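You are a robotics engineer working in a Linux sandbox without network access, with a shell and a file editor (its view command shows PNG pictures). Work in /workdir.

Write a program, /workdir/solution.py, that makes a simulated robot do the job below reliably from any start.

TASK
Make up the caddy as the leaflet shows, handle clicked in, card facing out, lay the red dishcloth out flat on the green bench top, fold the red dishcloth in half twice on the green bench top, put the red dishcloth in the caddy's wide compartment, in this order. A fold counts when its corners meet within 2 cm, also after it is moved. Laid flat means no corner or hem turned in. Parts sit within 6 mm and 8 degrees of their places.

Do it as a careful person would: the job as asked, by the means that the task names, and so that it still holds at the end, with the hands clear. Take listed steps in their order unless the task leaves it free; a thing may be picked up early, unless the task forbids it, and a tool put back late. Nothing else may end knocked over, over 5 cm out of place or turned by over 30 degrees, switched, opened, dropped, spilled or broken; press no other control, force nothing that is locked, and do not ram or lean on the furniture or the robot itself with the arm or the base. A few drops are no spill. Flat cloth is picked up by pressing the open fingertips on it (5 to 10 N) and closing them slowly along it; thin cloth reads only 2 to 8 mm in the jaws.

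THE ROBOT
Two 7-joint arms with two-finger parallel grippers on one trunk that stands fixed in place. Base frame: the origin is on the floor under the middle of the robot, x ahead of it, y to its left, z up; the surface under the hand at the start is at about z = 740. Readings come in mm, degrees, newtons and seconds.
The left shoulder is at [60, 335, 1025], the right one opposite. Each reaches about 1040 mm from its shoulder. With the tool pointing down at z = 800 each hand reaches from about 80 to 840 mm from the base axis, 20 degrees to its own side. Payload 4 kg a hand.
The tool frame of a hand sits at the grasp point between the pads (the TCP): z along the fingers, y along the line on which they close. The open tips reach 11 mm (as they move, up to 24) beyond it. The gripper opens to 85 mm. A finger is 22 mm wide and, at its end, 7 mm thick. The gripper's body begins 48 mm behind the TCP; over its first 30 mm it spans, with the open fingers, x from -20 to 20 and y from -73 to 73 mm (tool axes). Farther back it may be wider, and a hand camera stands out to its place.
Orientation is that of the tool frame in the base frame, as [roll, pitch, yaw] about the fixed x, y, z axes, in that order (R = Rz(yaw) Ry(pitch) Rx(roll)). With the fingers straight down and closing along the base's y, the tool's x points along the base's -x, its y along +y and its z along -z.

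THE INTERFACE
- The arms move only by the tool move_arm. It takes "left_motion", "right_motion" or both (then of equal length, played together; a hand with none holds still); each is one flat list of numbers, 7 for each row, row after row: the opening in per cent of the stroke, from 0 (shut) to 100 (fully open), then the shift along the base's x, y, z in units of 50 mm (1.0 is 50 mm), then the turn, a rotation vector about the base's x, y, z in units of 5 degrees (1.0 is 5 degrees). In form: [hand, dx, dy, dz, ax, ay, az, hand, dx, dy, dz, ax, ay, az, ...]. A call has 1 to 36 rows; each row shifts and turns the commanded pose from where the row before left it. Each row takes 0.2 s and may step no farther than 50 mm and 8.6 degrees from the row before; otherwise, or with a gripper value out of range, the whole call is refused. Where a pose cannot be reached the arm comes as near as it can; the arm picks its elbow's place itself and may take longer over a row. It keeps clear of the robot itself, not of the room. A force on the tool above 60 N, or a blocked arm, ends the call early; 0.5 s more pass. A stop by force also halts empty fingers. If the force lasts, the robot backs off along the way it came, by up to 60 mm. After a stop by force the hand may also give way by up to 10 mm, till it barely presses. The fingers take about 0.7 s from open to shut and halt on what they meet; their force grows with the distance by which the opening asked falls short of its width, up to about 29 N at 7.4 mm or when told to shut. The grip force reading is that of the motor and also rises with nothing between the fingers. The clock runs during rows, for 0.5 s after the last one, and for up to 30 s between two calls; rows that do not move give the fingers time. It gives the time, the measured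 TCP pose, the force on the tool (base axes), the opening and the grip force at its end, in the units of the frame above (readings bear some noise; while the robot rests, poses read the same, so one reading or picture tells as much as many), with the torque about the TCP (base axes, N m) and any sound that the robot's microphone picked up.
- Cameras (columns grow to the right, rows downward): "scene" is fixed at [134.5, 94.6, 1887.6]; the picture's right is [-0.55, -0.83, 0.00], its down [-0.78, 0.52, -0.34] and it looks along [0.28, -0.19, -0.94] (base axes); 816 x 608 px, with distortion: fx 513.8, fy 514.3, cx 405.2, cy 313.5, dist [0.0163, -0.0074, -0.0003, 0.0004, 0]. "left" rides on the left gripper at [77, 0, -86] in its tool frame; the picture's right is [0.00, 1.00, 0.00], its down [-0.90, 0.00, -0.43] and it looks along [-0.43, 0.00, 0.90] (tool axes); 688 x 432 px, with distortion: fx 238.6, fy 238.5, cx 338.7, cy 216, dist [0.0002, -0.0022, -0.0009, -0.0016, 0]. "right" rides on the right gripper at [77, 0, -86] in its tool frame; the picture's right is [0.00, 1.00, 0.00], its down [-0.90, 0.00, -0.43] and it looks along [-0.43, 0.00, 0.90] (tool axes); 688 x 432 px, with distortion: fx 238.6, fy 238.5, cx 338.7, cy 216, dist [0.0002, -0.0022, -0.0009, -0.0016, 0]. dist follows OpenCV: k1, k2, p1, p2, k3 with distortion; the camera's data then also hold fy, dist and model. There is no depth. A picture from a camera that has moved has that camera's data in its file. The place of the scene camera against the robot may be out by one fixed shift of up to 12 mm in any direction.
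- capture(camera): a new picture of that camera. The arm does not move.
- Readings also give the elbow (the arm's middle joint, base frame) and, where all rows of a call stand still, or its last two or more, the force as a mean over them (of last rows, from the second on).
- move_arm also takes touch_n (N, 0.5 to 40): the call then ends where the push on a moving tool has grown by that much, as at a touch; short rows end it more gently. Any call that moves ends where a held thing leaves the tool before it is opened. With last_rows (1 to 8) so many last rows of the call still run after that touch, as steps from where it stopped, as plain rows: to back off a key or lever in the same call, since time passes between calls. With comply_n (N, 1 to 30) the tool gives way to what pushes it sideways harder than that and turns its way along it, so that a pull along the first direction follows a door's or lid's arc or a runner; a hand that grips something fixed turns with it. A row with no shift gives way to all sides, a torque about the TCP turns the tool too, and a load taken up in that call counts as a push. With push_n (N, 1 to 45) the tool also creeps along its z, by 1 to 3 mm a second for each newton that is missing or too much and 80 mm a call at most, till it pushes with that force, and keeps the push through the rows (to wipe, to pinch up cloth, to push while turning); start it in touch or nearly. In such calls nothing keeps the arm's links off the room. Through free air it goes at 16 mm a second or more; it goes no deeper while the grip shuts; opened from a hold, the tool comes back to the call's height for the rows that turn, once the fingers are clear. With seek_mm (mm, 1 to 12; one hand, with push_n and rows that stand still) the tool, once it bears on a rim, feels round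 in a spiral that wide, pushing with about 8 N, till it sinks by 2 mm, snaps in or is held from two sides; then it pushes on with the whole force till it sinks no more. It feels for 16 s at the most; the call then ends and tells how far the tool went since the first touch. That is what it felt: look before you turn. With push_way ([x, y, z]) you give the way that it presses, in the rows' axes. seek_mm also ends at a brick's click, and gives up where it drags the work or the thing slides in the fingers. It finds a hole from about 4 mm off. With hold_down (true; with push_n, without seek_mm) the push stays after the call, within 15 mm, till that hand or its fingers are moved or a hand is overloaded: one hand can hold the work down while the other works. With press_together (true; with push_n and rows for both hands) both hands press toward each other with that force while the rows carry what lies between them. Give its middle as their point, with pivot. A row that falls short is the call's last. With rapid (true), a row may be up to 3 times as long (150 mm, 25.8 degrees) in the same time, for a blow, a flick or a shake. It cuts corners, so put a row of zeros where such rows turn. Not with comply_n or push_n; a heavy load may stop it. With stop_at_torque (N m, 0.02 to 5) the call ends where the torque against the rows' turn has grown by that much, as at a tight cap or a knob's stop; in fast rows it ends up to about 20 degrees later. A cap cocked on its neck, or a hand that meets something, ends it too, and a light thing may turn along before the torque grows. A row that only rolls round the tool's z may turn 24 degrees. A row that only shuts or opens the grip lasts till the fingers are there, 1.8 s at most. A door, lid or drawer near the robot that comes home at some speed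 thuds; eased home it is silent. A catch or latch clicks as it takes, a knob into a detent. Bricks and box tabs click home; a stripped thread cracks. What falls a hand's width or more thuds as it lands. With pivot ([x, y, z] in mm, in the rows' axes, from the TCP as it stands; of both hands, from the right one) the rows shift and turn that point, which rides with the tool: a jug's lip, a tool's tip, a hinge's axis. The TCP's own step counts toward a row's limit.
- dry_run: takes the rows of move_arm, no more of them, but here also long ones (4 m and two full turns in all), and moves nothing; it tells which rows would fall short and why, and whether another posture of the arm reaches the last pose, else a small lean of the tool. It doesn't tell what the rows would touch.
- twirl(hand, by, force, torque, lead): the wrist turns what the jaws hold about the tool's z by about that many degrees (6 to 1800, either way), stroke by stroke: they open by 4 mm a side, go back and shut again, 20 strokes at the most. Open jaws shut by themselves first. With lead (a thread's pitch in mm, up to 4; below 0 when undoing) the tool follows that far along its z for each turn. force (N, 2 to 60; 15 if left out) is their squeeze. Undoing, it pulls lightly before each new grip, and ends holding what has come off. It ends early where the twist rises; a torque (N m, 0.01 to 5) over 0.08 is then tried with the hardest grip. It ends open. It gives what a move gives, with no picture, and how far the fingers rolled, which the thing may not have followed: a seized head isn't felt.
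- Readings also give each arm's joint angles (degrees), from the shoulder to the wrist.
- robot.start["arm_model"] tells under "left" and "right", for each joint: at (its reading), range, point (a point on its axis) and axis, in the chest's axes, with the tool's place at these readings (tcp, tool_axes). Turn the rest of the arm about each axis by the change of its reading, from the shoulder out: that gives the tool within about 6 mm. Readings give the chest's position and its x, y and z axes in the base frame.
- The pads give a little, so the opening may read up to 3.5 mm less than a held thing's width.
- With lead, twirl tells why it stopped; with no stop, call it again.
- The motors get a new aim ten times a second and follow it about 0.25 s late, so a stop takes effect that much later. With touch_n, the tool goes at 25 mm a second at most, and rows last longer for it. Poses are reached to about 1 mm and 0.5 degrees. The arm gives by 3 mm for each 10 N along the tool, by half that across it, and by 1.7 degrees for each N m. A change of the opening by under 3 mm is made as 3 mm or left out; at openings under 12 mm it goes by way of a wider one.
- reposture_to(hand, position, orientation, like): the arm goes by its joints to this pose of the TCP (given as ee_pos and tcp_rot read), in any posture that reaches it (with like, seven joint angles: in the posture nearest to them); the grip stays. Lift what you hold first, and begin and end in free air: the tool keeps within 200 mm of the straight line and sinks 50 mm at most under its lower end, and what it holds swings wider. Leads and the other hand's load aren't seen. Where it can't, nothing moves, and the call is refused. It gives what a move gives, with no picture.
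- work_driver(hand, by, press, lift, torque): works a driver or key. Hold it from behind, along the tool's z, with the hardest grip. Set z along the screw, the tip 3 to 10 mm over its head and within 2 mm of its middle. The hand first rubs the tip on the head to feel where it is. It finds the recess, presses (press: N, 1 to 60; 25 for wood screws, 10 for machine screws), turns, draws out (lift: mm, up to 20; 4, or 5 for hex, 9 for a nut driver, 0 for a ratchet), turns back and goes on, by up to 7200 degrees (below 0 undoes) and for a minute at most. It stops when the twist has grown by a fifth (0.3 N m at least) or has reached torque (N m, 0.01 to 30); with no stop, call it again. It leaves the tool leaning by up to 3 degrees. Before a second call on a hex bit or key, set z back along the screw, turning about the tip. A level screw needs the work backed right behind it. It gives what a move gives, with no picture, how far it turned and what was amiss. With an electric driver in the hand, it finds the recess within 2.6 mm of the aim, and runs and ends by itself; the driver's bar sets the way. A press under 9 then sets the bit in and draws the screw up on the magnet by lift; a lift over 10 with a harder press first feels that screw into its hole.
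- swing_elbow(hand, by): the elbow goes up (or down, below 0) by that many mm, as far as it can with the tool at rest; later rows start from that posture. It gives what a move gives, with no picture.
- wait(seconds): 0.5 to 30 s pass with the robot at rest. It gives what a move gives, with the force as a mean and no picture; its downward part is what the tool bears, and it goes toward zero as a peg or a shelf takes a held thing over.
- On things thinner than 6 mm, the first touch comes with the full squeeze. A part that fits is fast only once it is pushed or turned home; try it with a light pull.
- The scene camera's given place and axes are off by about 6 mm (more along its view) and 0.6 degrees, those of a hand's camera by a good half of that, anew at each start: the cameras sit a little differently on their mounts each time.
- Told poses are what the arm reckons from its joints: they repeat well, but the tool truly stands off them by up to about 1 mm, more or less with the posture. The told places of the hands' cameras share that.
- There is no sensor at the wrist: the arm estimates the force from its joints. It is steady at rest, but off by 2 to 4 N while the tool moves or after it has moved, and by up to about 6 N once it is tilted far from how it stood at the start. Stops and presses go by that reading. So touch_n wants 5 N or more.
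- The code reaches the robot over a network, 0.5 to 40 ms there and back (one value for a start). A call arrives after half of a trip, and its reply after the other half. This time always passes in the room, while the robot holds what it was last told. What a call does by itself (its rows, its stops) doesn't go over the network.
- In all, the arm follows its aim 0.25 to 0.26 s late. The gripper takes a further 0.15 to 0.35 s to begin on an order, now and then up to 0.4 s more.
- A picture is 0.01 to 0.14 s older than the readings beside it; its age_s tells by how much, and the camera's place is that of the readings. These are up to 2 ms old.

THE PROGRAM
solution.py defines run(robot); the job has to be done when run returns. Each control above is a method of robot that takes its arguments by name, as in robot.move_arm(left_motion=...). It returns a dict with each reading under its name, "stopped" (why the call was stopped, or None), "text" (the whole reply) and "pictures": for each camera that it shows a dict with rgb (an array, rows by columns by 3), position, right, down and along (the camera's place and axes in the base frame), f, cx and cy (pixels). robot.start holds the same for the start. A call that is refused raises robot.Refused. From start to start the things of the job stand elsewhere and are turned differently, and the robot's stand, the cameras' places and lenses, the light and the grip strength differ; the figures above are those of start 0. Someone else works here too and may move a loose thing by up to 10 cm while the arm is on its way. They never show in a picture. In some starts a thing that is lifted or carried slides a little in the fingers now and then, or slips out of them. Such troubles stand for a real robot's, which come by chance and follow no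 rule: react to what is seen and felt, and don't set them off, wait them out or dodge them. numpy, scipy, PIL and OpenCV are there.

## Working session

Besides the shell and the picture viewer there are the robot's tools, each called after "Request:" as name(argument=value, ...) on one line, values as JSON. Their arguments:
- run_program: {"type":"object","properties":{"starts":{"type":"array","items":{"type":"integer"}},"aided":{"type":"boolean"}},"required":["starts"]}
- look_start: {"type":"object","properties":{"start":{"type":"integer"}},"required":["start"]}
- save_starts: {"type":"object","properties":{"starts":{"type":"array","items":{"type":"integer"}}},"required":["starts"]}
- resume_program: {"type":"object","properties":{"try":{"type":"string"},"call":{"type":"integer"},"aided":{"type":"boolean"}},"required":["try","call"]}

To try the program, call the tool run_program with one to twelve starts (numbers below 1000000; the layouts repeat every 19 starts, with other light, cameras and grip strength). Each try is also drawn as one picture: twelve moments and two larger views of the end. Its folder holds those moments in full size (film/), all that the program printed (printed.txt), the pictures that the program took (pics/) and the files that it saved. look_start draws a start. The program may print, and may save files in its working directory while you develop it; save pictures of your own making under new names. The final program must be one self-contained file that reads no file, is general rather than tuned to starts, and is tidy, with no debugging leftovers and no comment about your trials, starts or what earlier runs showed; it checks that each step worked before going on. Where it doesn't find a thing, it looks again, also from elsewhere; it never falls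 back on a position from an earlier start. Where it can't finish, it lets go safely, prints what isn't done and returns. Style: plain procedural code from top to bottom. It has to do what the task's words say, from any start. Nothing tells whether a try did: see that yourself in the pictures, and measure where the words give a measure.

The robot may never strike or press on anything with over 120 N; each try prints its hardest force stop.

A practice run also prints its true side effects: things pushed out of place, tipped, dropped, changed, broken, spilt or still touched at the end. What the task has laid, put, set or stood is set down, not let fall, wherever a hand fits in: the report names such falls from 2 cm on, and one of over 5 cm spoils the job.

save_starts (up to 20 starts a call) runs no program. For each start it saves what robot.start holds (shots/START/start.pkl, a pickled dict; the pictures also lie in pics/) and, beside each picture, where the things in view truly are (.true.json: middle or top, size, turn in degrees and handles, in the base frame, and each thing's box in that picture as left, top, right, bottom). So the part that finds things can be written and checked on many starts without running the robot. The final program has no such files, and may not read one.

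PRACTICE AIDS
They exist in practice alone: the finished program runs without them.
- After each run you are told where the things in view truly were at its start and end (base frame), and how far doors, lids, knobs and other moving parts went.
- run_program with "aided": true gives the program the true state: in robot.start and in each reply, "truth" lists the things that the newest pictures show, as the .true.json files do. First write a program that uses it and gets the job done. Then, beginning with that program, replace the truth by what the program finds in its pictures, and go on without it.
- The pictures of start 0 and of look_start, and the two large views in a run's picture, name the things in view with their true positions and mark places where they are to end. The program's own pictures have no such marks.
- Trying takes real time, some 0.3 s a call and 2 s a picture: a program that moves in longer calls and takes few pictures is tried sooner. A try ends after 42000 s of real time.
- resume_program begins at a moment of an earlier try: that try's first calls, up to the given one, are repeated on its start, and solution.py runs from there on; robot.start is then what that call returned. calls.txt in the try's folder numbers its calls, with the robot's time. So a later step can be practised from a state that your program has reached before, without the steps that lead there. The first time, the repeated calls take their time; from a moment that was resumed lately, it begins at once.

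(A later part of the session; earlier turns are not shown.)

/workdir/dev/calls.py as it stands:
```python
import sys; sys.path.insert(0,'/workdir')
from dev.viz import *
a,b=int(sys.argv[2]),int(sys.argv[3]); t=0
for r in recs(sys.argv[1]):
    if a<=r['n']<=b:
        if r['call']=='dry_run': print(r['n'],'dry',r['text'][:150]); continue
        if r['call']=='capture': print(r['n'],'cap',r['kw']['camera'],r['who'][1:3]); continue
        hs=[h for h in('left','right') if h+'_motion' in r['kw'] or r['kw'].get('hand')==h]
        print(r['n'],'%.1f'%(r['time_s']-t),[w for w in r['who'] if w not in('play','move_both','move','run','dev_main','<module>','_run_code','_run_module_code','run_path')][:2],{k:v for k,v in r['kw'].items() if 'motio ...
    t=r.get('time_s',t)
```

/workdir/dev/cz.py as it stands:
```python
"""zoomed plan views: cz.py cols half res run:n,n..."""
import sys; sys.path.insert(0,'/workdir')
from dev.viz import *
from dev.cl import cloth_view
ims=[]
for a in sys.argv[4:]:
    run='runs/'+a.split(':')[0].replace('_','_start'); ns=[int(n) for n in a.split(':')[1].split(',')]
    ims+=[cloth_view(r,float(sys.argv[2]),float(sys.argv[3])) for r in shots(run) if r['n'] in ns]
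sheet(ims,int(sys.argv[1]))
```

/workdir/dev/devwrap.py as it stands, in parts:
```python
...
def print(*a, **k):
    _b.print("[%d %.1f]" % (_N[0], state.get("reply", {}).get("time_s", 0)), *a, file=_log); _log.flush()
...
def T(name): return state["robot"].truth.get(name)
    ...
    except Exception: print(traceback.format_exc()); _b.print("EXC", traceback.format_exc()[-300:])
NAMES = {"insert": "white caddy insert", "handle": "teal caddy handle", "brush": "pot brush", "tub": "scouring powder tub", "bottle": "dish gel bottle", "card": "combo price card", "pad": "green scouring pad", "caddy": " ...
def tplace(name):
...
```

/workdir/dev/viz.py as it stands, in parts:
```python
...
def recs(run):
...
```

```bash
cd /workdir; cat > dev/f2.py <<'E'
"""fold-2 details: f2.py RUN"""
import sys,glob; sys.path.insert(0,'/workdir')
from dev.viz import *
np.set_printoptions(precision=0,suppress=True,linewidth=200)
who=sys.argv[2] if len(sys.argv)>2 else 'fold_second'
for d in sorted(glob.glob('/workdir/runs/%s_start*'%sys.argv[1])):
    R=[r for r in recs(d) if who in r['who'] and r['call']=='move_arm' and 'bring_caddy' not in r['who'] and 'view_cloth' not in r['who'] and 'slide_caddy' not in r['who']]
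    groups=[]
    for r in R:
        if not groups or r['n']>groups[-1][-1]['n']+8: groups.append([])
        groups[-1].append(r)
    for g in groups:
        p=[r for r in g if 'pinch' in r['who']]; c=[r for r in g if 'carry' in r['who']]
        if len(p)<5 or len(c)<3: continue
        oc=lambda r: np.array(tr(r,'red dishcloth')['own_corners'])
        W=lambda r: '%.1f/%.1f'%(r['left_width'],r['right_width'])
        mid=(p[1]['left_ee_pos'][1]+p[1]['right_ee_pos'][1])/2
        near='left' if p[1]['left_ee_pos'][0]<p[1]['right_ee_pos'][0] else 'right'
        a,b,h,l=oc(p[0]),oc(p[-2]),oc(c[1]),oc(c[2])
        y=p[1][near+'_ee_pos'][1]
        print(d[-2:],p[0]['n'],near[0],'w',W(p[-2]),W(p[-1]),W(c[1]),W(c[2]),'dist',np.abs(a[:,1]-y),'moved',np.abs(a[:,1]-y)-np.abs(b[:,1]-y),'hang',c[1][near+'_ee_pos'][2]-h[:,2],'laid x',l[:,0]-l[:,0].mean(),'y',l[:,1]-l[:,1].mean(),'z0',a[:,2]-740)
E
python dev/f2.py 042
```

```text
31 297 r w 5.1/6.5 4.8/5.1 4.8/5.1 4.4/5.1 dist [145. 148. 148. 147.] moved [29. 30. 34. 35.] hang [137. 145. 149. 140.] laid x [ 5.  1. -6. -1.] y [ 0. -2.  1.  1.] z0 [8. 6. 1. 3.]
33 325 r w 4.0/3.6 4.0/3.6 4.0/3.6 4.0/3.6 dist [147. 144. 152. 150.] moved [41. 36. 28. 32.] hang [139. 156. 159. 144.] laid x [11. -8. -9.  5.] y [-8.  5.  5. -1.] z0 [5. 1. 7. 8.]
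33 454 r w 4.0/4.0 4.0/4.0 3.6/4.0 3.6/4.0 dist [148. 146. 151. 144.] moved [45. 29. 29. 33.] hang [137. 141. 154. 139.] laid x [  2.   4. -10.   4.] y [-6.  4.  8. -4.] z0 [8. 4. 3. 1.]
34 256 r w 8.4/4.0 4.0/4.0 4.0/4.0 4.0/4.0 dist [148. 149. 153. 143.] moved [37. 35. 29. 29.] hang [138. 137. 157. 140.] laid x [  2.   5. -11.   3.] y [-5.  2.  4. -2.] z0 [ 2. 10.  2.  2.]
35 267 r w 8.3/4.4 4.4/4.4 4.4/4.4 4.4/4.4 dist [148. 148. 149. 145.] moved [34. 27. 28. 33.] hang [142. 143. 140. 138.] laid x [ 2. -2. -3.  2.] y [-2.  2. -4.  2.] z0 [1. 1. 2. 3.]
36 272 r w 3.9/5.5 3.9/4.7 3.9/4.7 3.5/4.7 dist [147. 146. 152. 143.] moved [27. 37. 29. 25.] hang [143. 141. 161. 143.] laid x [  4.   5. -12.   3.] y [-4.  2.  8. -6.] z0 [4. 3. 1. 3.]
37 257 r w 3.5/3.8 3.5/3.5 3.5/3.5 3.5/3.5 dist [150. 146. 151. 145.] moved [29. 30. 25. 31.] hang [140. 143. 143. 131.] laid x [ 3.  1. -6.  2.] y [-2.  6. -3. -1.] z0 [2. 1. 1. 3.]
38 286 r w 4.0/4.0 4.0/4.0 4.0/4.0 3.6/4.0 dist [150. 146. 145. 150.] moved [43. 34. 33. 40.] hang [135. 134. 141. 146.] laid x [-1.  4.  1. -4.] y [-2.  3. -5.  5.] z0 [4. 8. 4. 1.]
39 287 r w 3.6/6.5 3.6/6.0 3.6/4.8 3.6/4.8 dist [147. 145. 151. 149.] moved [28. 26. 32. 32.] hang [137. 146. 162. 134.] laid x [ 11.   3. -16.   1.] y [-9. -3. 10.  1.] z0 [3. 1. 1. 3.]
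40 291 r w 4.9/4.9 4.9/4.3 4.3/4.1 4.3/4.1 dist [146. 145. 150. 143.] moved [33. 34. 31. 31.] hang [138. 145. 147. 133.] laid x [ 4. -0. -9.  6.] y [ 0.  0.  2. -2.] z0 [6. 1. 4. 7.]
41 264 r w 4.3/3.5 4.3/3.5 3.9/3.5 3.9/3.5 dist [147. 149. 151. 142.] moved [27. 40. 30. 26.] hang [137. 130. 141. 136.] laid x [-6. 12. -2. -5.] y [ 2. -6. -4.  6.] z0 [11.  4.  1.  6.]
42 249 r w 5.1/4.1 4.4/4.1 4.4/4.1 4.4/4.1 dist [149. 144. 151. 149.] moved [30. 30. 33. 34.] hang [140. 143. 144. 141.] laid x [ 2.  2. -2. -2.] y [-4.  1.  0.  3.] z0 [3. 1. 1. 3.]
```

```bash
cd /workdir; grep -n "=====\|SLIPPED\|STOP\|home \|Stopped\|seat " runs/042_start32/log.txt | tail -12 | cut -c1-220; tail -14 runs/042_start32/log.txt | cut -c1-200; grep -h "SLIPPED\|STOP" runs/042_start*/log.txt | cut -c1-200; for s in 31 33 34 35 36 37 38 39 40 41 42; do grep -h "PARTS" runs/042_start$s/log.txt | tail -1 | sed 's/array(//g; s/)//g; s/ //g' | cut -c1-330; done
```

```text
39:[112 196.4] ===== tub
44:[126 221.2] seat tub [ 0.   0.1  1.5 -0.4  0.  -0. ] [ 0.  -1.4 -1.7] (array([-115. ,   -0.8,    3. ]), 0, [744.0, 844.0])
45:[129 225.5] home tub lean 0 (array([-115. ,   -0.8,    3. ]), 0, [744.0, 844.0])
46:[129 225.5] ===== bottle
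51:[143 249.0] seat bottle [0.3 0.5 0.  0.1 0.2 0.1] [-0.6 -0.6  0.8] (array([-116. ,  -64.8,    1. ]), 0, [744.0, 873.0])
52:[146 252.0] home bottle lean 0 (array([-116. ,  -64.8,    0. ]), 0, [744.0, 873.0])
53:[146 252.0] ===== card
58:[160 280.8] seat card [ 0.1 -0.6  0.1  0.1  0.1  0.1] [-0.6 -0.1  1.4] (array([  52. , -107.8,    1. ]), 0, [752.0, 807.0])
59:[163 284.7] home card lean 2 (array([  51. , -107.8,    1. ]), 0, [752.0, 807.0])
64:[179 320.8] ===== pad
68:[189 339.2] STOP stopped in row 6 (left hand): the held thing left the tool; the commanded pose is now the measured one
69:[191 346.0] Stopped, as row 1 steps farther than a row can; nothing moved. Not done: making up the caddy; laying the dishcloth out flat; folding it twice; putting it in the caddy.
[157 274.1] unmoved 46 46
[160 280.8] seat card [ 0.1 -0.6  0.1  0.1  0.1  0.1] [-0.6 -0.1  1.4] (array([  52. , -107.8,    1. ]), 0, [752.0, 807.0])
[163 284.7] home card lean 2 (array([  51. , -107.8,    1. ]), 0, [752.0, 807.0])
[166 292.1] spot caddy [ 367.  -262.3  -89.6] 1.00 [-0.7 -0.3  0.4]
[169 299.4] caddy grip 72.0 [ 0.4  0.  -1.4  0.1  0.2  0. ]
[176 314.0] spot caddy [ 366.4 -263.3   -0.5] 1.00 [-1.6  0.4 -0.5]
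[178 317.8] heap [420. -84.] [626. 127.]
[179 320.8] ===== pad
[181 325.7] spot caddy [ 366.9 -262.5   -0.4] 1.00 [-1.1  1.3 -0.4]
[183 330.4] spot pad [295.4 335.6 -87.3] 1.00 [ 0.4  0.6 -0.3]
[186 336.2] grip pad 62.0 [-0.3  0.2  0.2 -0.2  0.2 -0.3]
[189 339.2] STOP stopped in row 6 (left hand): the held thing left the tool; the commanded pose is now the measured one
[191 346.0] Stopped, as row 1 steps farther than a row can; nothing moved. Not done: making up the caddy; laying the dishcloth out flat; folding it twice; putting it in the caddy.
[191 346.0] PARTS {'insert': (array([-110. ,    0.7,   -1. ]), 0, [744.0, 794.0]), 'handle': (array([-58. ,   0.7,   0. ]), 0, [744.0, 874.0]), 'brush': (array([-115. ,   64.8,   -1. ]), 0, [744.0, 83
[138 245.8] STOP stopped in row 3 (left hand): the held thing left the tool; the commanded pose is now the measured one
[138 247.1] SLIPPED [267.4 535.1 845.7  96.2  -0.    0.1] (array([-635. , -102.2,    6. ]), 0, [746.0, 801.0])
[189 339.2] STOP stopped in row 6 (left hand): the held thing left the tool; the commanded pose is now the measured one
[274 521.5] STOP stopped in row 2 (left hand): the held thing left the tool; the commanded pose is now the measured one
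[350 688.5] STOP stopped in row 11 (left hand): the held thing left the tool; the commanded pose is now the measured one
[120 218.2] STOP stopped in row 3 (left hand): the held thing left the tool; the commanded pose is now the measured one
[120 219.3] SLIPPED [356.5 465.  914.   88.9  -0.3  -0.2] (array([-752. ,  -18.2,   -1. ]), 0, [746.0, 875.0])
[248 468.3] STOP stopped in row 3 (right hand): the held thing left the tool; the commanded pose is now the measured one
[210 393.4] STOP stopped in row 3 (right hand): the held thing left the tool; the commanded pose is now the measured one
[341696.8]PARTS{'insert':([-108.1,0.6,0.],0,[744.0,794.0],'handle':([-58.1,0.7,0.],0,[744.0,874.0],'brush':([-114.9,67.7,-9.],0,[744.0,832.0],'tub':([-115.1,2.7,-1.],0,[744.0,844.0],'bottle':([-116.2,-63.3,0.],0,[744.0,873.0],'card':([51.,-110.2,0.],0,[752.0,807.0],'pad':([52.,118.8,0.],0,[752.0,802.0]}
[4981011.9]PARTS{'insert':([-109.,-2.7,1.],0,[744.0,794.0],'handle':([-58.,-0.7,0.],0,[744.0,874.0],'brush':([-116.,59.3,1.],0,[744.0,832.0],'tub':([-114.,-4.7,2.],0,[744.0,844.0],'bottle':([-114.,-68.8,2.],0,[744.0,873.0],'card':([52.,-108.8,0.],0,[752.0,807.0],'pad':([48.,120.2,0.],0,[752.0,802.0]}
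[300594.9]PARTS{'insert':([-109.1,2.6,0.],0,[744.0,794.0],'handle':([-58.1,0.7,0.],0,[744.0,874.0],'brush':([-116.,64.7,1.],0,[744.0,832.0],'tub':([-116.1,1.7,0.],0,[744.0,844.0],'bottle':([-117.2,-59.3,0.],0,[744.0,873.0],'card':([50.,-109.2,0.],2,[752.0,807.0],'pad':([50.,118.8,0.],0,[752.0,802.0]}
[311612.4]PARTS{'insert':([-108.1,-1.4,1.],0,[744.0,794.0],'handle':([-58.1,0.7,-1.],0,[744.0,874.0],'brush':([-115.,62.7,2.],0,[744.0,832.0],'tub':([-113.1,-1.3,2.],0,[744.0,844.0],'bottle':([-115.3,-67.3,2.],0,[744.0,873.0],'card':([50.,-109.2,0.],2,[752.0,807.0],'pad':([50.,119.8,-1.],0,[752.0,802.0]}
[4921012.5]PARTS{'insert':([-111.,2.4,0.],0,[744.0,794.0],'handle':([-57.9,0.3,0.],0,[744.0,874.0],'brush':([-119.1,67.2,-2.],0,[744.0,832.0],'tub':([-118.,4.3,-2.],0,[744.0,844.0],'bottle':([-118.9,-59.8,-5.],0,[744.0,873.0],'card':([49.,-108.8,0.],0,[752.0,807.0],'pad':([49.,119.2,0.],0,[752.0,802.0]}
[301598.9]PARTS{'insert':([-105.1,-1.5,0.],0,[744.0,794.0],'handle':([-58.1,0.7,0.],0,[744.0,874.0],'brush':([-113.1,60.7,4.],0,[744.0,832.0],'tub':([-109.2,-3.4,7.],0,[744.0,844.0],'bottle':([-110.3,-67.4,8.],0,[744.0,873.0],'card':([50.,-109.2,0.],2,[752.0,807.0],'pad':([51.,117.8,0.],0,[752.0,802.0]}
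[330647.9]PARTS{'insert':([-107.,-3.7,1.],0,[744.0,794.0],'handle':([-58.,-0.7,1.],0,[744.0,874.0],'brush':([-115.,62.3,-6.],0,[744.0,832.0],'tub':([-115.,-2.7,1.],0,[744.0,844.0],'bottle':([-111.,-69.8,-8.],0,[744.0,873.0],'card':([52.,-108.8,0.],0,[752.0,807.0],'pad':([49.,119.2,1.],0,[752.0,802.0]}
[331655.4]PARTS{'insert':([-109.,-2.2,1.],0,[744.0,794.0],'handle':([-58.,-0.2,0.],0,[744.0,874.0],'brush':([-118.,61.8,-7.],0,[744.0,832.0],'tub':([-115.,-4.2,1.],0,[744.0,844.0],'bottle':([-114.,-66.2,-3.],0,[744.0,873.0],'card':([52.,-108.2,0.],2,[752.0,807.0],'pad':([49.,118.8,0.],0,[752.0,802.0]}
[335676.3]PARTS{'insert':([-108.,-2.7,1.],0,[744.0,794.0],'handle':([-58.,-0.7,0.],0,[744.0,874.0],'brush':([-115.,61.3,1.],0,[744.0,832.0],'tub':([-114.,-2.7,1.],0,[744.0,844.0],'bottle':([-114.,-68.8,1.],0,[744.0,873.0],'card':([51.,-109.8,0.],2,[752.0,807.0],'pad':([49.,122.2,1.],0,[752.0,802.0]}
[308597.9]PARTS{'insert':([-108.,-0.8,1.],0,[744.0,794.0],'handle':([-58.,0.2,0.],0,[744.0,874.0],'brush':([-115.,65.2,0.],0,[744.0,832.0],'tub':([-115.,-1.8,1.],0,[744.0,844.0],'bottle':([-113.,-62.8,0.],0,[744.0,873.0],'card':([51.,-109.7,0.],2,[752.0,807.0],'pad':([50.,119.3,0.],0,[752.0,802.0]}
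[293578.8]PARTS{'insert':([-106.2,-2.5,0.],0,[744.0,794.0],'handle':([-58.1,-0.3,0.],0,[744.0,874.0],'brush':([-114.1,60.7,2.],0,[744.0,832.0],'tub':([-111.2,-4.4,3.],0,[744.0,844.0],'bottle':([-111.3,-68.4,3.],0,[744.0,873.0],'card':([51.,-110.2,0.],0,[752.0,807.0],'pad':([49.,118.8,0.],0,[752.0,802.0]}
```

```bash
cd /workdir; cat dev/cl.py | head -40; python dev/cz.py 4 130 0.8 042_39:299,331 042_33:337,466 042_36:284 042_34:268 042_41:276 042_40:303 042_42:261 042_41:308 042_34:300 042_33:498 2>&1 | tail -3; grep -n FOLDED runs/042_start36/log.txt | cut -c1-60
```

```text
"""sheet of plan views of the hand pictures with true corners: cl.py run... """
import sys; sys.path.insert(0,'/workdir')
from dev.viz import *
def cloth_view(r, half=230, res=1.25):
    p=pic(r); c=tr(r,'red dishcloth')
    if not c: return label(cv2.resize(bgr(p),(int(2*half/res),)*2),str(r['n']))
    oc=np.array(c['own_corners']); m=np.array(c['centre']); im=ortho(p,m,half,res=res)
    for i,q in enumerate(oc):
        u=(int((m[1]+half-q[1])/res),int((m[0]+half-q[0])/res)); cv2.circle(im,u,3,(255,0,0),1); cv2.putText(im,'%d:%d'%(i,q[2]-740),(u[0]+4,u[1]-4),0,.4,(255,0,0),1)
    return label(im,'%s %d %.2f'%(r['file'].split('/')[-2][4:],r['n'],c['lies_open']))
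if __name__=='__main__':
    cols=int(sys.argv[1]); ims=[]
    for run in sys.argv[2:]:
        a=[cloth_view(r) for r in shots(run) if r['kw']['camera']!='scene']
        ims+=a+[a[0]*0]*(-len(a)%cols)
    sheet(ims,cols)
122:[269 526.9] FOLDED [153.6 306.5] 1.0822592152199761
132:[284 563.6] FOLDED [163.5 159.3] 1.1409274673008323
```

View /workdir/pics/a.png

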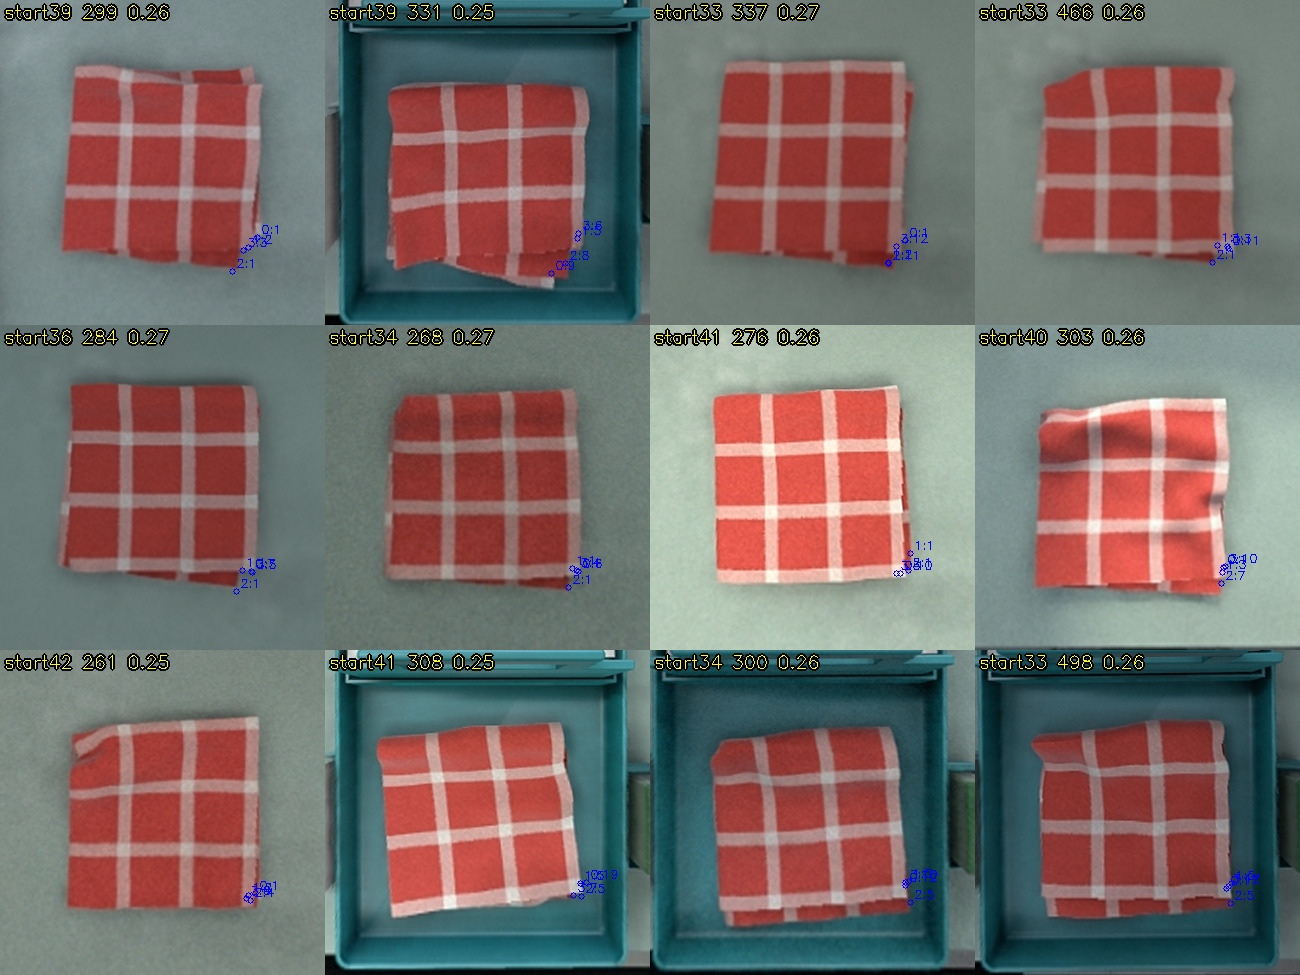

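```bash
cd /workdir; python dev/calls.py runs/042_start32 185 191; python - <<'E'
import sys; sys.path.insert(0,'/workdir')
from dev.viz import *
import glob
for r in recs('runs/042_start32'):
    if 186<=r['n']<=191:
        t=tr(r,'green scouring pad'); print(r['n'],r['call'],r.get('left_grasp_force'),t and (t['centre'],t['yaw'],t['tilt']), r.get('text','')[:0])
        if r['n']==189: print(r['text'][:900]); print(np.array(r['kw']['left_motion']).reshape(-1,7)[:8].round(2))
print('--- all stops')
for d in sorted(glob.glob('runs/0[234]*_start*')):
    try: R=recs(d)
    except Exception: continue
    lift=None
    for i,r in enumerate(R):
        if r['call']=='move_arm' and 'left the tool' in (r.get('stopped') or '') and 'install' in r['who']:
            g=[q for q in R[:i] if 'grip' in q['who'] and 'pick_up' in q['who']][-1]
            print(d[5:],r['n'],'w0 %.0f'%g['left_width'],'w %.1f'%r['left_width'],'dt %.1f'%(r['time_s']-g['time_s']),'from',g['left_ee_pos'],'to',r['left_ee_pos'],r['stopped'][:18],[w for w in r['who'] if w not in('play','move','move_both')][:2])
E
```

```text
185 1.9 ['pick_up', 'install'] {'touch_n': 8} l n1 [295.2, 335.8, 805.9] w84.4 F[-0.7, -2.7, 0.1] j 
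186 1.9 ['grip', 'pick_up'] {} l n1 [295.1, 335.8, 806.2] w62.0 F[-0.7, -2.7, 0.1] j 
187 1.1 ['pick_up', 'install'] {} l n3 [295.2, 335.8, 841.0] w62.0 F[0.2, -0.7, -0.4] j 
188 1.9 ['travel', 'pick_up'] {} l n3 [295.0, 335.6, 945.1] w62.0 F[-0.7, 1.4, -1.2] j 
189 1.7 ['travel', 'carry_to_seat'] {} l n13 [366.8, 127.2, 944.3] w49.6 F[-2.0, -0.8, -1.4] j stopped in row 6 (left hand): the held thing left 
190 3.4 ['travel', 'go_to'] {} l n10 [295.2, 335.3, 852.0] w0.0 F[-1.8, -0.4, 0.2] j 
191 1.7 ['grip', 'let_go_safely'] {} l n1 [296.1, 334.8, 851.6] w85.2 F[0.2, 0.0, -0.2] j r n1 [420.2, -535.0, 1000.0] w85.2 F[0.2, 2.0, -1.9] j 
186 move_arm 36.5 ([295.0, 336.0, 771.0], -87.0, 0) 
187 move_arm 36.3 ([295.0, 336.0, 806.0], -87.0, 1) 
188 move_arm 36.7 ([289.0, 336.0, 910.0], -87.0, 10) 
189 move_arm 1.3 ([453.0, -78.0, 761.0], -62.0, 75) 
time_s: 340.9
left_ee_pos: [366.8, 127.2, 944.3]
left_tcp_rot: [-176.2, 4.3, 40.6]
left_wrist_force: [-2.0, -0.8, -1.4]
left_moment: [-0.06, -0.19, -0.11]
left_width: 49.6
left_grasp_force: 1.3
left_joint angles: [22.8, 18.7, -10.5, 104.7, 0.3, 61.7, -73.6]
left_elbow: [186.0, 283.0, 1424.1]
right_ee_pos: [420.2, -534.8, 1000.1]
right_tcp_rot: [-179.9, -0.1, -29.1]
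right_wrist_force: [1.0, 1.7, -2.6]
right_moment: [-0.2, 0.05, -0.09]
right_width: 85.2
right_grasp_force: 0.0
right_joint angles: [-12.1, 17.3, 23.6, 95.8, -7.5, 68.4, 8.4]
right_elbow: [183.2, -361.9, 1425.8]
left joints allow a turn about the tool's z of: [320.0, -110.0]
chest position: [0.0, 0.2, 1024.9]
chest axes: [[1.0, 0.0001, 0.0], [-0.0001, 1.0, 0.0], [0.0, 0.0, 1.0]]
heard: thud
stopped in row 6 (left hand): the held thing left the tool; the commanded pose is now the measured one
[[ 0.    0.35 -0.64 -0.    0.19 -0.13  1.14]
 [ 0.    0.35 -0.64 -0.    0.18 -0.13  1.14]
 [ 0.    0.35 -0.64 -0.    0.17 -0.13  1.15]
 [ 0.    0.13 -0.82 -0.    0.2  -0.17  1.48]
 [ 0.    0.13 -0.82 -0.    0.17 -0.17  1.48]
 [ 0.    0.13 -0.82 -0.    0.15 -0.17  1.48]
 [ 0.    0.13 -0.82 -0.    0.13 -0.17  1.48]
 [ 0.    0.13 -0.82 -0.    0.11 -0.17  1.48]]
190 move_arm 28.8 ([456.0, -81.0, 750.0], -59.0, 90) 
191 move_arm 0.0 ([456.0, -81.0, 750.0], -59.0, 90) 
--- all stops
023_start16 48 w0 50 w 38.5 dt 1.4 from [467.9, 261.8, 801.6] to [469.5, 261.4, 837.9] stopped in row 3 ( ['pick_up', 'install']
023_start5 103 w0 47 w 36.5 dt 1.3 from [347.3, 392.0, 846.6] to [348.2, 391.2, 877.2] stopped in row 3 ( ['pick_up', 'install']
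038_start30 130 w0 1 w 0.0 dt 11.2 from [278.8, 507.1, 809.7] to [261.0, -219.3, 869.2] stopped in row 16  ['travel', 'go_to']
042_start31 138 w0 1 w 0.0 dt 1.3 from [267.3, 535.3, 809.6] to [267.4, 535.1, 845.7] stopped in row 3 ( ['pick_up', 'install']
042_start32 189 w0 62 w 49.6 dt 4.7 from [295.1, 335.8, 806.2] to [366.8, 127.2, 944.3] stopped in row 6 ( ['travel', 'carry_to_seat']
042_start37 120 w0 24 w 0.0 dt 1.1 from [356.2, 465.7, 879.4] to [356.5, 465.0, 914.0] stopped in row 3 ( ['pick_up', 'install']
```

```bash
cd /workdir; python - <<'E'
import sys; sys.path.insert(0,'/workdir')
from dev.viz import *
np.set_printoptions(precision=0,suppress=True,linewidth=200)
N=["white caddy insert","pot brush","scouring powder tub","dish gel bottle"]
for s in (37,38,31):
    last=None; print(s)
    for r in recs('runs/042_start%d'%s):
        h=tr(r,'teal caddy handle'); c=tr(r,'teal caddy')
        if r['n']<140 or not h or not c or not all(tr(r,n) for n in N): continue
        a=np.radians(c['yaw']); R=np.array([[np.cos(a),np.sin(a)],[-np.sin(a),np.cos(a)]])
        v=np.array([[*(R@(np.array(tr(r,n)['centre'][:2])-h['centre'][:2])+[-58.4,0]),(tr(r,n)['yaw']-c['yaw']+180)%360-180] for n in N])
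        if np.abs(v[:,:2]).max()>200: continue
        if last is None or np.abs(v-last).max()>1.5:
            print(r['n'],[w for w in r['who'] if w not in('play','move','move_both')][:3],c['yaw'],*v); last=v
E
```

```text
37
140 ['take', 'look', 'locate'] -90.0 [-109.    2.    0.] [-116.   66.    0.] [-114.    2.    0.] [-116.  -62.    2.]
197 ['grip', 'slide_caddy', 'bring_caddy'] 0.0 [-109.    0.    0.] [-116.   65.    0.] [-114.    1.    0.] [-116.  -63.    2.]
276 ['slide_caddy', 'bring_caddy', 'stow'] -98.0 [-106.   -3.    0.] [-114.   60.    3.] [-110.   -5.    5.] [-110.  -69.    8.]
277 ['slide_caddy', 'bring_caddy', 'stow'] -180.0 [-106.   -3.    0.] [-114.   59.    4.] [-110.   -5.    7.] [-110.  -69.    9.]
38
140 ['travel', 'go_to', 'look'] -118.0 [-108.   -0.    0.] [-114.   64.   -6.] [-115.   -2.    1.] [-35. -32.  29.]
142 ['travel', 'go_to', 'look'] -118.0 [-108.   -0.    0.] [-114.   64.   -6.] [-115.   -2.    1.] [-22. -26.  29.]
144 ['travel', 'go_to', 'look'] -118.0 [-108.   -0.    0.] [-114.   64.   -6.] [-115.   -2.    1.] [-28.  -8. -17.]
146 ['travel', 'go_to', 'look'] -118.0 [-108.   -0.    0.] [-114.   64.   -6.] [-115.   -2.    1.] [ -9. -40.  73.]
150 ['travel', 'go_to', 'lower_into_seat'] -118.0 [-108.   -0.    0.] [-114.   64.   -6.] [-115.   -2.    1.] [-112.  -65.   -8.]
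153 ['grip', 'let_go_of', 'install'] -118.0 [-107.   -2.    1.] [-114.   63.   -7.] [-115.   -2.    1.] [-112.  -68.   -9.]
185 ['slide_caddy', 'bring_caddy', 'set_caddy_beside_cloth'] 0.0 [-108.   -3.    1.] [-115.   63.   -7.] [-116.   -2.    1.] [-112.  -69.   -8.]
217 ['slide_caddy', 'bring_caddy', 'park_caddy'] 0.0 [-107.   -2.    0.] [-113.   64.   -7.] [-115.   -1.    0.] [-112.  -68.   -9.]
218 ['slide_caddy', 'bring_caddy', 'park_caddy'] 0.0 [-107.   -3.    1.] [-114.   62.   -6.] [-115.   -3.    1.] [-111.  -69.   -8.]
304 ['grip', 'slide_caddy', 'bring_caddy'] 1.0 [-107.   -2.    0.] [-114.   64.   -7.] [-115.   -1.    0.] [-113.  -68.   -9.]
31
140 ['travel', 'go_to', 'look'] -90.0 [-109.    1.    0.] [-116.   67.   -9.] [-115.    3.   -1.] [-117.  -63.    0.]
198 ['grip', 'slide_caddy', 'bring_caddy'] 0.0 [-109.    1.    1.] [-116.   66.   -8.] [-115.    2.    0.] [-115.  -64.    0.]
```

```bash
cd /workdir; sed -n '/===== brush/,/===== pad/p' runs/042_start38/log.txt | cut -c1-150; python dev/calls.py runs/042_start37 274 279 | cut -c1-200; grep -l "SLIPPED\|lost its hold" runs/038*/log.txt; grep -h -B3 -A1 "SLIPPED" runs/038*/log.txt | cut -c1-170
```

```text
[92 161.1] ===== brush
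[94 164.4] spot insert [ 376.2 -221.3  -89.3] 1.00 [ 0.2 -0.3 -0.3]
[96 167.9] spot brush [331.3 220.  -89.8] 1.00 [ 1.3 -1.   4.2]
[99 173.9] grip brush 31.2 [ 0.1  0.9 -0.1  0.2  0.2 -0.1]
[103 180.0] unmoved 32 32
[106 186.3] seat brush [ 0.9  0.1  2.   0.4  0.  -0.2] [0.  1.2 1.1] (array([-114. ,   65.2,   -7. ]), 0, [744.0, 832.0])
[109 189.5] home brush lean 1 (array([-114. ,   65.2,   -7. ]), 0, [744.0, 832.0])
[109 189.5] ===== tub
[111 191.0] spot insert [ 375.7 -221.4  -89.3] 0.92 [-0.3 -0.4 -0.3]
[113 194.7] spot tub [336.9 290.5 -94.4] 1.00 [ 0.9 -2.5 -0.4]
[116 200.6] grip tub 46.8 [-0.5  0.4  0.7  0.2  0.2 -0. ]
[120 206.0] unmoved 17 26
[123 212.3] seat tub [-0.1  0.6  1.   0.  -0.3  0.3] [ 0.3  1.3 -0.5] (array([-116.1,    0.2,    0. ]), 0, [744.0, 844.0])
[126 216.2] home tub lean 0 (array([-116.1,   -0.8,    0. ]), 0, [744.0, 844.0])
[126 216.2] ===== bottle
[128 217.7] spot insert [ 375.7 -221.6  -89.3] 0.64 [-0.3 -0.6 -0.3]
[130 222.6] spot bottle [342.6 363.8 -94.4] 1.00 [ 1.6 -0.2 -0.4]
[133 228.3] grip bottle 24.4 [ 0.4  0.2  0.1 -0.  -0.2 -0.1]
[137 234.7] unmoved 14 30
[139 238.4] spot caddy [ 377.9 -331.2  -89.4] 1.00 [ 0.1 -2.1 -0.4]
[141 241.9] spot insert [ 434.6 -128.5  -95.7] 0.11 [ -2.4 -53.5  22.3]
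[143 243.8] spot insert [ 439.8  -70.8 -115.7] 0.25 [2.8 4.2 2.3]
[145 249.7] spot insert [ 436.3  -74.1 -117.9] 0.16 [-0.7  0.9  0.1]
[147 257.7] spot insert [ 436.3  -74.8 -117.9] 0.60 [-0.7  0.2  0.1]
[149 265.4] spot insert [ 436.2  -75.6 -117.6] 0.66 [-0.8 -0.6  0.4]
[152 273.5] seat bottle [ 0.1  0.3 -0.2  0.1 -0.1 -0.2] [0.3 1.3 2.8] (array([-110.8,  -65.9,   -8. ]), 0, [744.0, 873.0])
[155 276.8] home bottle lean 0 (array([-111.6,  -68.6,   -9. ]), 0, [744.0, 873.0])
[155 276.8] ===== card
[157 280.9] spot caddy [ 362.2 -319.5  -93.9] 0.00 [ -25.  -148.8   24.1]
[159 282.9] spot caddy [ 385.7 -171.1 -118.1] 1.00 [-1.5 -0.4 -0.1]
[161 285.6] spot caddy [ 386.1 -171.9 -117.7] 0.97 [-1.  -1.2  0.3]
[163 289.7] spot card [273.6 347.6 -94.4] 1.00 [ 0.6 -0.4 -0.4]
[166 295.3] grip card 0.8 [-0.6  0.   0.7  0.1 -0.1  0.3]
[170 301.4] unmoved 40 40
[173 307.4] seat card [-0.1 -0.4  4.4 -0.4 -0.3 -0.1] [-1.4 -0.3  2. ] (array([  51.4, -108.8,    0. ]), 1, [752.0, 807.0])
[176 311.5] home card lean 14 (array([  50.9, -110.1,    0. ]), 2, [752.0, 807.0])
[179 319.3] spot caddy [ 386.1 -171.  -118. ] 1.00 [-1.1 -0.2  0. ]
[182 326.8] caddy grip 72.0 [-0.3  0.7 -1.7  0.1 -0.  -0.1]
[190 341.4] spot caddy [ 374.3 -329.3    0. ] 0.98 [-1.7 -1.   0. ]
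[192 345.1] heap [401. -94.] [620.  96.]
[193 347.6] ===== pad
274 3.0 ['slide_caddy', 'bring_caddy'] {'touch_n': 10} r n1 [436.1, -283.7, 769.0] w85.0 F[2.0, -1.7, 0.4] j 
275 1.7 ['grip', 'slide_caddy'] {} r n1 [435.4, -283.9, 769.1] w72.1 F[2.2, -3.4, 3.1] j 
276 5.5 ['slide_caddy', 'bring_caddy'] {} r n24 [495.7, -472.6, 769.4] w72.4 F[-1.7, -4.2, 0.9] j 
277 5.3 ['slide_caddy', 'bring_caddy'] {} r n24 [334.3, -382.1, 769.1] w72.1 F[-1.1, -1.7, -0.4] j 
278 0.7 ['slide_caddy', 'bring_caddy'] {} r n1 [336.2, -384.1, 768.9] w72.1 F[0.3, -1.6, -0.2] j 
279 1.1 ['grip', 'slide_caddy'] {} r n1 [335.4, -383.3, 768.7] w85.0 F[-0.2, -2.1, -0.6] j 
runs/038_start24/log.txt
runs/038_start28/log.txt
runs/038_start30/log.txt
[152 280.4] spot pad [280.4 313.8 -95.4] 1.00 [ 1.4 -0.2  0.6]
[155 286.0] grip pad 62.0 [-0.7  0.8  0.1  0.2  0.3  0.1]
[158 288.4] STOP stopped in row 7 (left hand): the held thing left the tool; the commanded pose is now the measured one
[158 290.6] SLIPPED [317.8  60.8 959.1 217.   -6.1  -1.4] (array([-206.9,  341.8,   54. ]), 130, [480.0, 548.0])
[161 294.4] spot pad [380.2  44.3 -95.5] 0.38 [ 267.2 -121.7  164.5]
--
[125 238.8] grip card 0.8 [ 0.  -0.  -0.3  0.1  0.1 -0. ]
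[129 245.8] spot caddy [ 370.5 -169.9  -90.5] 0.79 [ 0.2  1.1 -0.5]
[130 245.8] STOP stopped in row 16 (left hand): the held thing left the tool; the commanded pose is now the measured one
[130 250.0] SLIPPED [ 261.  -219.3  869.2   89.7    0.     0.4] (array([  49. , -109.2,   -1. ]), 1, [752.0, 807.0])
[133 252.6] spot card [ 271.3 -272.   -90.9] 0.60 [ 10.3 -52.    0.1]
```

```bash
cd /workdir; python - <<'E'
import sys; sys.path.insert(0,'/workdir')
from dev.viz import *
import glob
from scipy.spatial.transform import Rotation as Ro
np.set_printoptions(precision=0,suppress=True,linewidth=200)
NAMES = {"insert": "white caddy insert", "handle": "teal caddy handle", "brush": "pot brush", "tub": "scouring powder tub", "bottle": "dish gel bottle", "card": "combo price card", "pad": "green scouring pad"}
W={50:'insert',6:'handle',31:'brush',47:'tub',24:'bottle',1:'card',62:'pad'}
for d in sorted(glob.glob('runs/038_start*')+glob.glob('runs/042_start*')+glob.glob('runs/023_start*')):
    R=recs(d); out=[]
    for i,r in enumerate(R):
        if r['call']=='move_arm' and r['who'][1:3]==['grip','pick_up'] and r['left_grasp_force']>10:
            name=W[min(W,key=lambda w:abs(w-r['left_width']))]
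            def rel(q):
                t=tr(q,NAMES[name]); 
                if not t: return None
                A=Ro.from_euler('xyz',q['left_tcp_rot'],degrees=True).as_matrix()
                return A.T@(np.array(t['centre'])-q['left_ee_pos'])
            r0=rel(r); seq=[]
            for q in R[i+1:i+12]:
                if q['call']!='move_arm': continue
                if 'let_go_of' in q['who'] or 'touch_n' in q['kw'] or 'install' not in q['who']: break
                v=rel(q)
                if v is None or r0 is None: continue
                seq.append(v-r0)
                if np.linalg.norm(v-r0)>25: break
            if seq and max(np.linalg.norm(v) for v in seq)>3: out.append('%s(F%d) %s'%(name,r['left_grasp_force'],' '.join(str(v.round().astype(int).tolist()).replace(' ','') for v in seq)))
    print(d[5:],' | '.join(out))
E
grep -h "unmoved" runs/042_start*/log.txt | awk '{printf "%s/%s ",$4,$5}'
```

```text
023_start0 
023_start1 handle(F25) [0,0,0] [1,0,6] | handle(F25) [3,0,5] [3,0,5]
023_start12 
023_start16 insert(F40) [-4,1,36]
023_start17 pad(F44) [0,0,0] [2,0,6]
023_start2 handle(F31) [-1,0,0] [4,-1,5]
023_start5 tub(F27) [-2,-4,31] | tub(F26) [0,0,-1] [0,-1,92]
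023_start8 
038_start19 
038_start20 card(F36) [0,0,0] [-1,-39,104] | card(F36) [0,0,0] [1,-40,104] | card(F36) [0,0,0] [0,-40,105] | card(F36) [0,0,0] [0,-40,105] | card(F37) [0,0,0] [1,-40,102] | card(F35) [0,0,0] [-1,-40,104]
038_start21 
038_start22 
038_start23 
038_start24 
038_start25 
038_start26 
038_start27 
038_start28 
038_start29 
038_start30 
042_start31 card(F13) [0,1,37]
042_start32 pad(F36) [0,0,0] [0,0,0] [-54,224,138]
042_start33 
042_start34 card(F24) [0,0,0] [-1,0,0] [-1,0,6] [0,0,7] [0,0,6]
042_start35 
042_start36 
042_start37 handle(F28) [0,1,0] [0,0,0] [0,0,6] [0,1,7] [-1,0,6] | bottle(F30) [-2,0,36]
042_start38 card(F15) [0,0,1] [0,0,0] [-2,-1,7] [-2,-1,7] [-3,-1,7]
042_start39 card(F26) [0,0,1] [0,0,0] [-2,0,5] [-3,0,5] [-3,0,6]
042_start40 
042_start41 pad(F33) [0,-1,5] [0,0,5] [0,0,5] [0,-1,5] [0,-1,5]
042_start42 
64/64 56/56 28/28 30/30 33/33 66/66 9/9 66/66 56/56 28/28 30/30 32/32 46/46 63/63 56/56 26/26 27/27 31/31 70/70 10/10 62/62 56/56 26/26 27/27 31/31 52/52 10/10 63/63 53/54 25/25 25/25 28/28 42/42 10/10 62/62 57/57 24/24 26/26 30/30 71/71 10/10 64/64 55/56 30/30 30/30 34/34 56/56 10/10 64/64 47/49 32/32 17/26 14/30 40/40 10/10 64/64 56/56 0/26 28/28 31/31 32/32 9/9 64/64 56/56 28/28 30/30 35/35 48/48 9/9 64/64 56/56 25/25 27/27 30/30 71/71 10/10 63/63 56/56 28/28 28/28 33/33 65/65 9/9 
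```

```bash
cd /workdir
python dev/cz.py 6 170 1.6 042_36:291,313,330,352,372,392,412,432,457,474,491 042_33:344,369,399,419,196,219,242 2>&1 | tail -3; sed -n '133,175p' runs/042_start36/log.txt | grep -v "^.\{12,16\} *cloth" | cut -c1-170 | head -24
```

```text
[284 563.6] SETBACK the dishcloth's corners do not meet
[291 579.0]    see: area 0.28 whole ['2:150/f10', '1:198/f6', '1:143/f5'] open 0.27
[291 579.0] flat? [147.6 148.3 221.1] 9 3.88084271739573
[291 579.0] trail right [411.1 -39.3] 269.8229667217337 224.59984783544567
[296 590.5] pinch [('right', array([412.1, -38.8, 771.4, 269.7,   0.3,   0.3]), 11.3)]
[297 591.5]    lifted [9.8]
[301 602.9]    see: area 0.22 whole [] open 0.15
[301 602.9] SETBACK the dishcloth does not trail
[311 621.7]    see: area 0.22 CUT ['0:3/f8', '1:152/f10'] open 0.21
[313 623.5]    see: area 0.23 whole ['0:4/f9', '1:154/f4'] open 0.21
[313 623.5] flat? [199.6] 7 14.327797054125401
[313 623.5] hem [(array([542.6,  15.2]), True), (array([454.4,  98.1]), False)] len 131 worth 198 [1. 0.]
[319 635.6] pinch [('left', array([455.1,  97.6, 768.6, 307.2,   4.2,  -3.4]), 6.6), ('right', array([544. ,  16.4, 770.6, 134.8,  -3.9,   3.7]), 6.2)]
[320 637.0]    lifted [4.7, 3.9]
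[322 642.4] hangs [(array([ 190.9,   65.2, 1080. ,  269.7,  -21.3,   -5.1]), 4.3), (array([ 190. ,  -64.2, 1080.7,   89.7,  -20.6,    5.3]), 3.5)]
[323 647.5] laid [(array([494.8,  64.8, 771.2, 270. ,   0.4,  -5.4]), 4.3), (array([497.5, -64.4, 774.9,  90.4,   0.7,   5.4]), 3.5)]
[330 663.3]    see: area 0.27 whole ['1:166/f9'] open 0.26
[330 663.3] flat? [] 7 16.542223457449744
[330 663.3] trail right [520.6 -62.9] 271.0435985065052 225.52179925325254
[335 675.0] pinch [('right', array([520.8, -63.1, 769.3, 270.9,   0.2,   0.4]), 9.4)]
[336 676.1]    lifted [6.2]
[340 686.4]    see: area 0.18 whole [] open 0.13
[340 686.4] SETBACK the dishcloth does not trail
[350 706.2]    see: area 0.17 CUT ['1:60/f11'] open 0.17
```

View /workdir/pics/a.png

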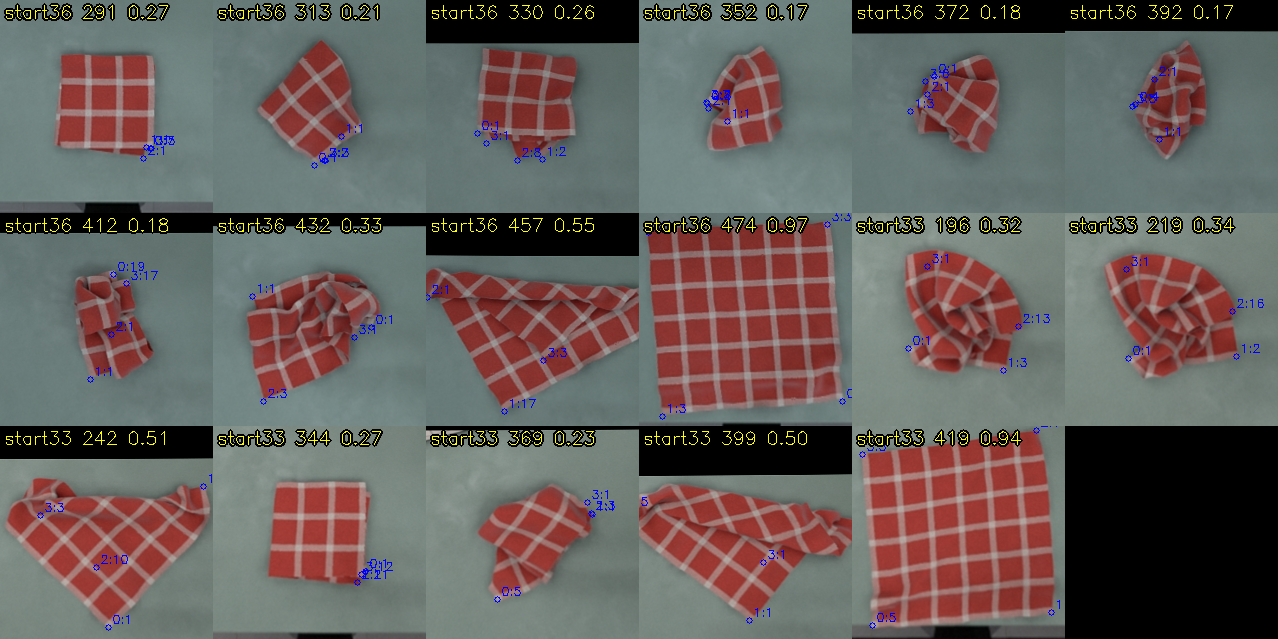

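```bash
cd /workdir; ls runs/042_start32/*.png | head -50 | xargs -n1 basename | tr '\n' ' '; ls runs/042_start32/film; python - <<'E'
import cv2, numpy as np, glob
fs=sorted(glob.glob('runs/042_start32/p0*.png'))
a=cv2.imread(fs[0]); b=cv2.imread(sorted(glob.glob('runs/042_start32/film/*'))[-1])
print(fs[0],a.shape,b.shape)
a=cv2.resize(a[0:280,150:560],None,fx=2,fy=2,interpolation=cv2.INTER_CUBIC)
b=cv2.resize(b,(int(b.shape[1]*560/b.shape[0]),560))
cv2.imwrite('pics/a.png',np.hstack([a,b]))
E
```

```text
film.png p004.png p006.png p008.png p010.png p012.png p014.png p016.png p018.png p028.png p030.png p032.png p042.png p044.png p047.png p049.png p051.png p053.png p055.png p057.png p059.png p066.png p077.png p079.png p081.png p088.png p097.png p099.png p106.png p114.png p116.png p123.png p131.png p133.png p140.png p148.png p150.png p157.png p166.png p176.png p178.png p181.png p183.png 00_0s.png
01_22s.png
02_46s.png
03_64s.png
04_84s.png
05_110s.png
06_136s.png
07_172s.png
08_202s.png
09_239s.png
10_298s.png
11_346s.png
runs/042_start32/p004.png (432, 688, 3) (400, 640, 3)
```

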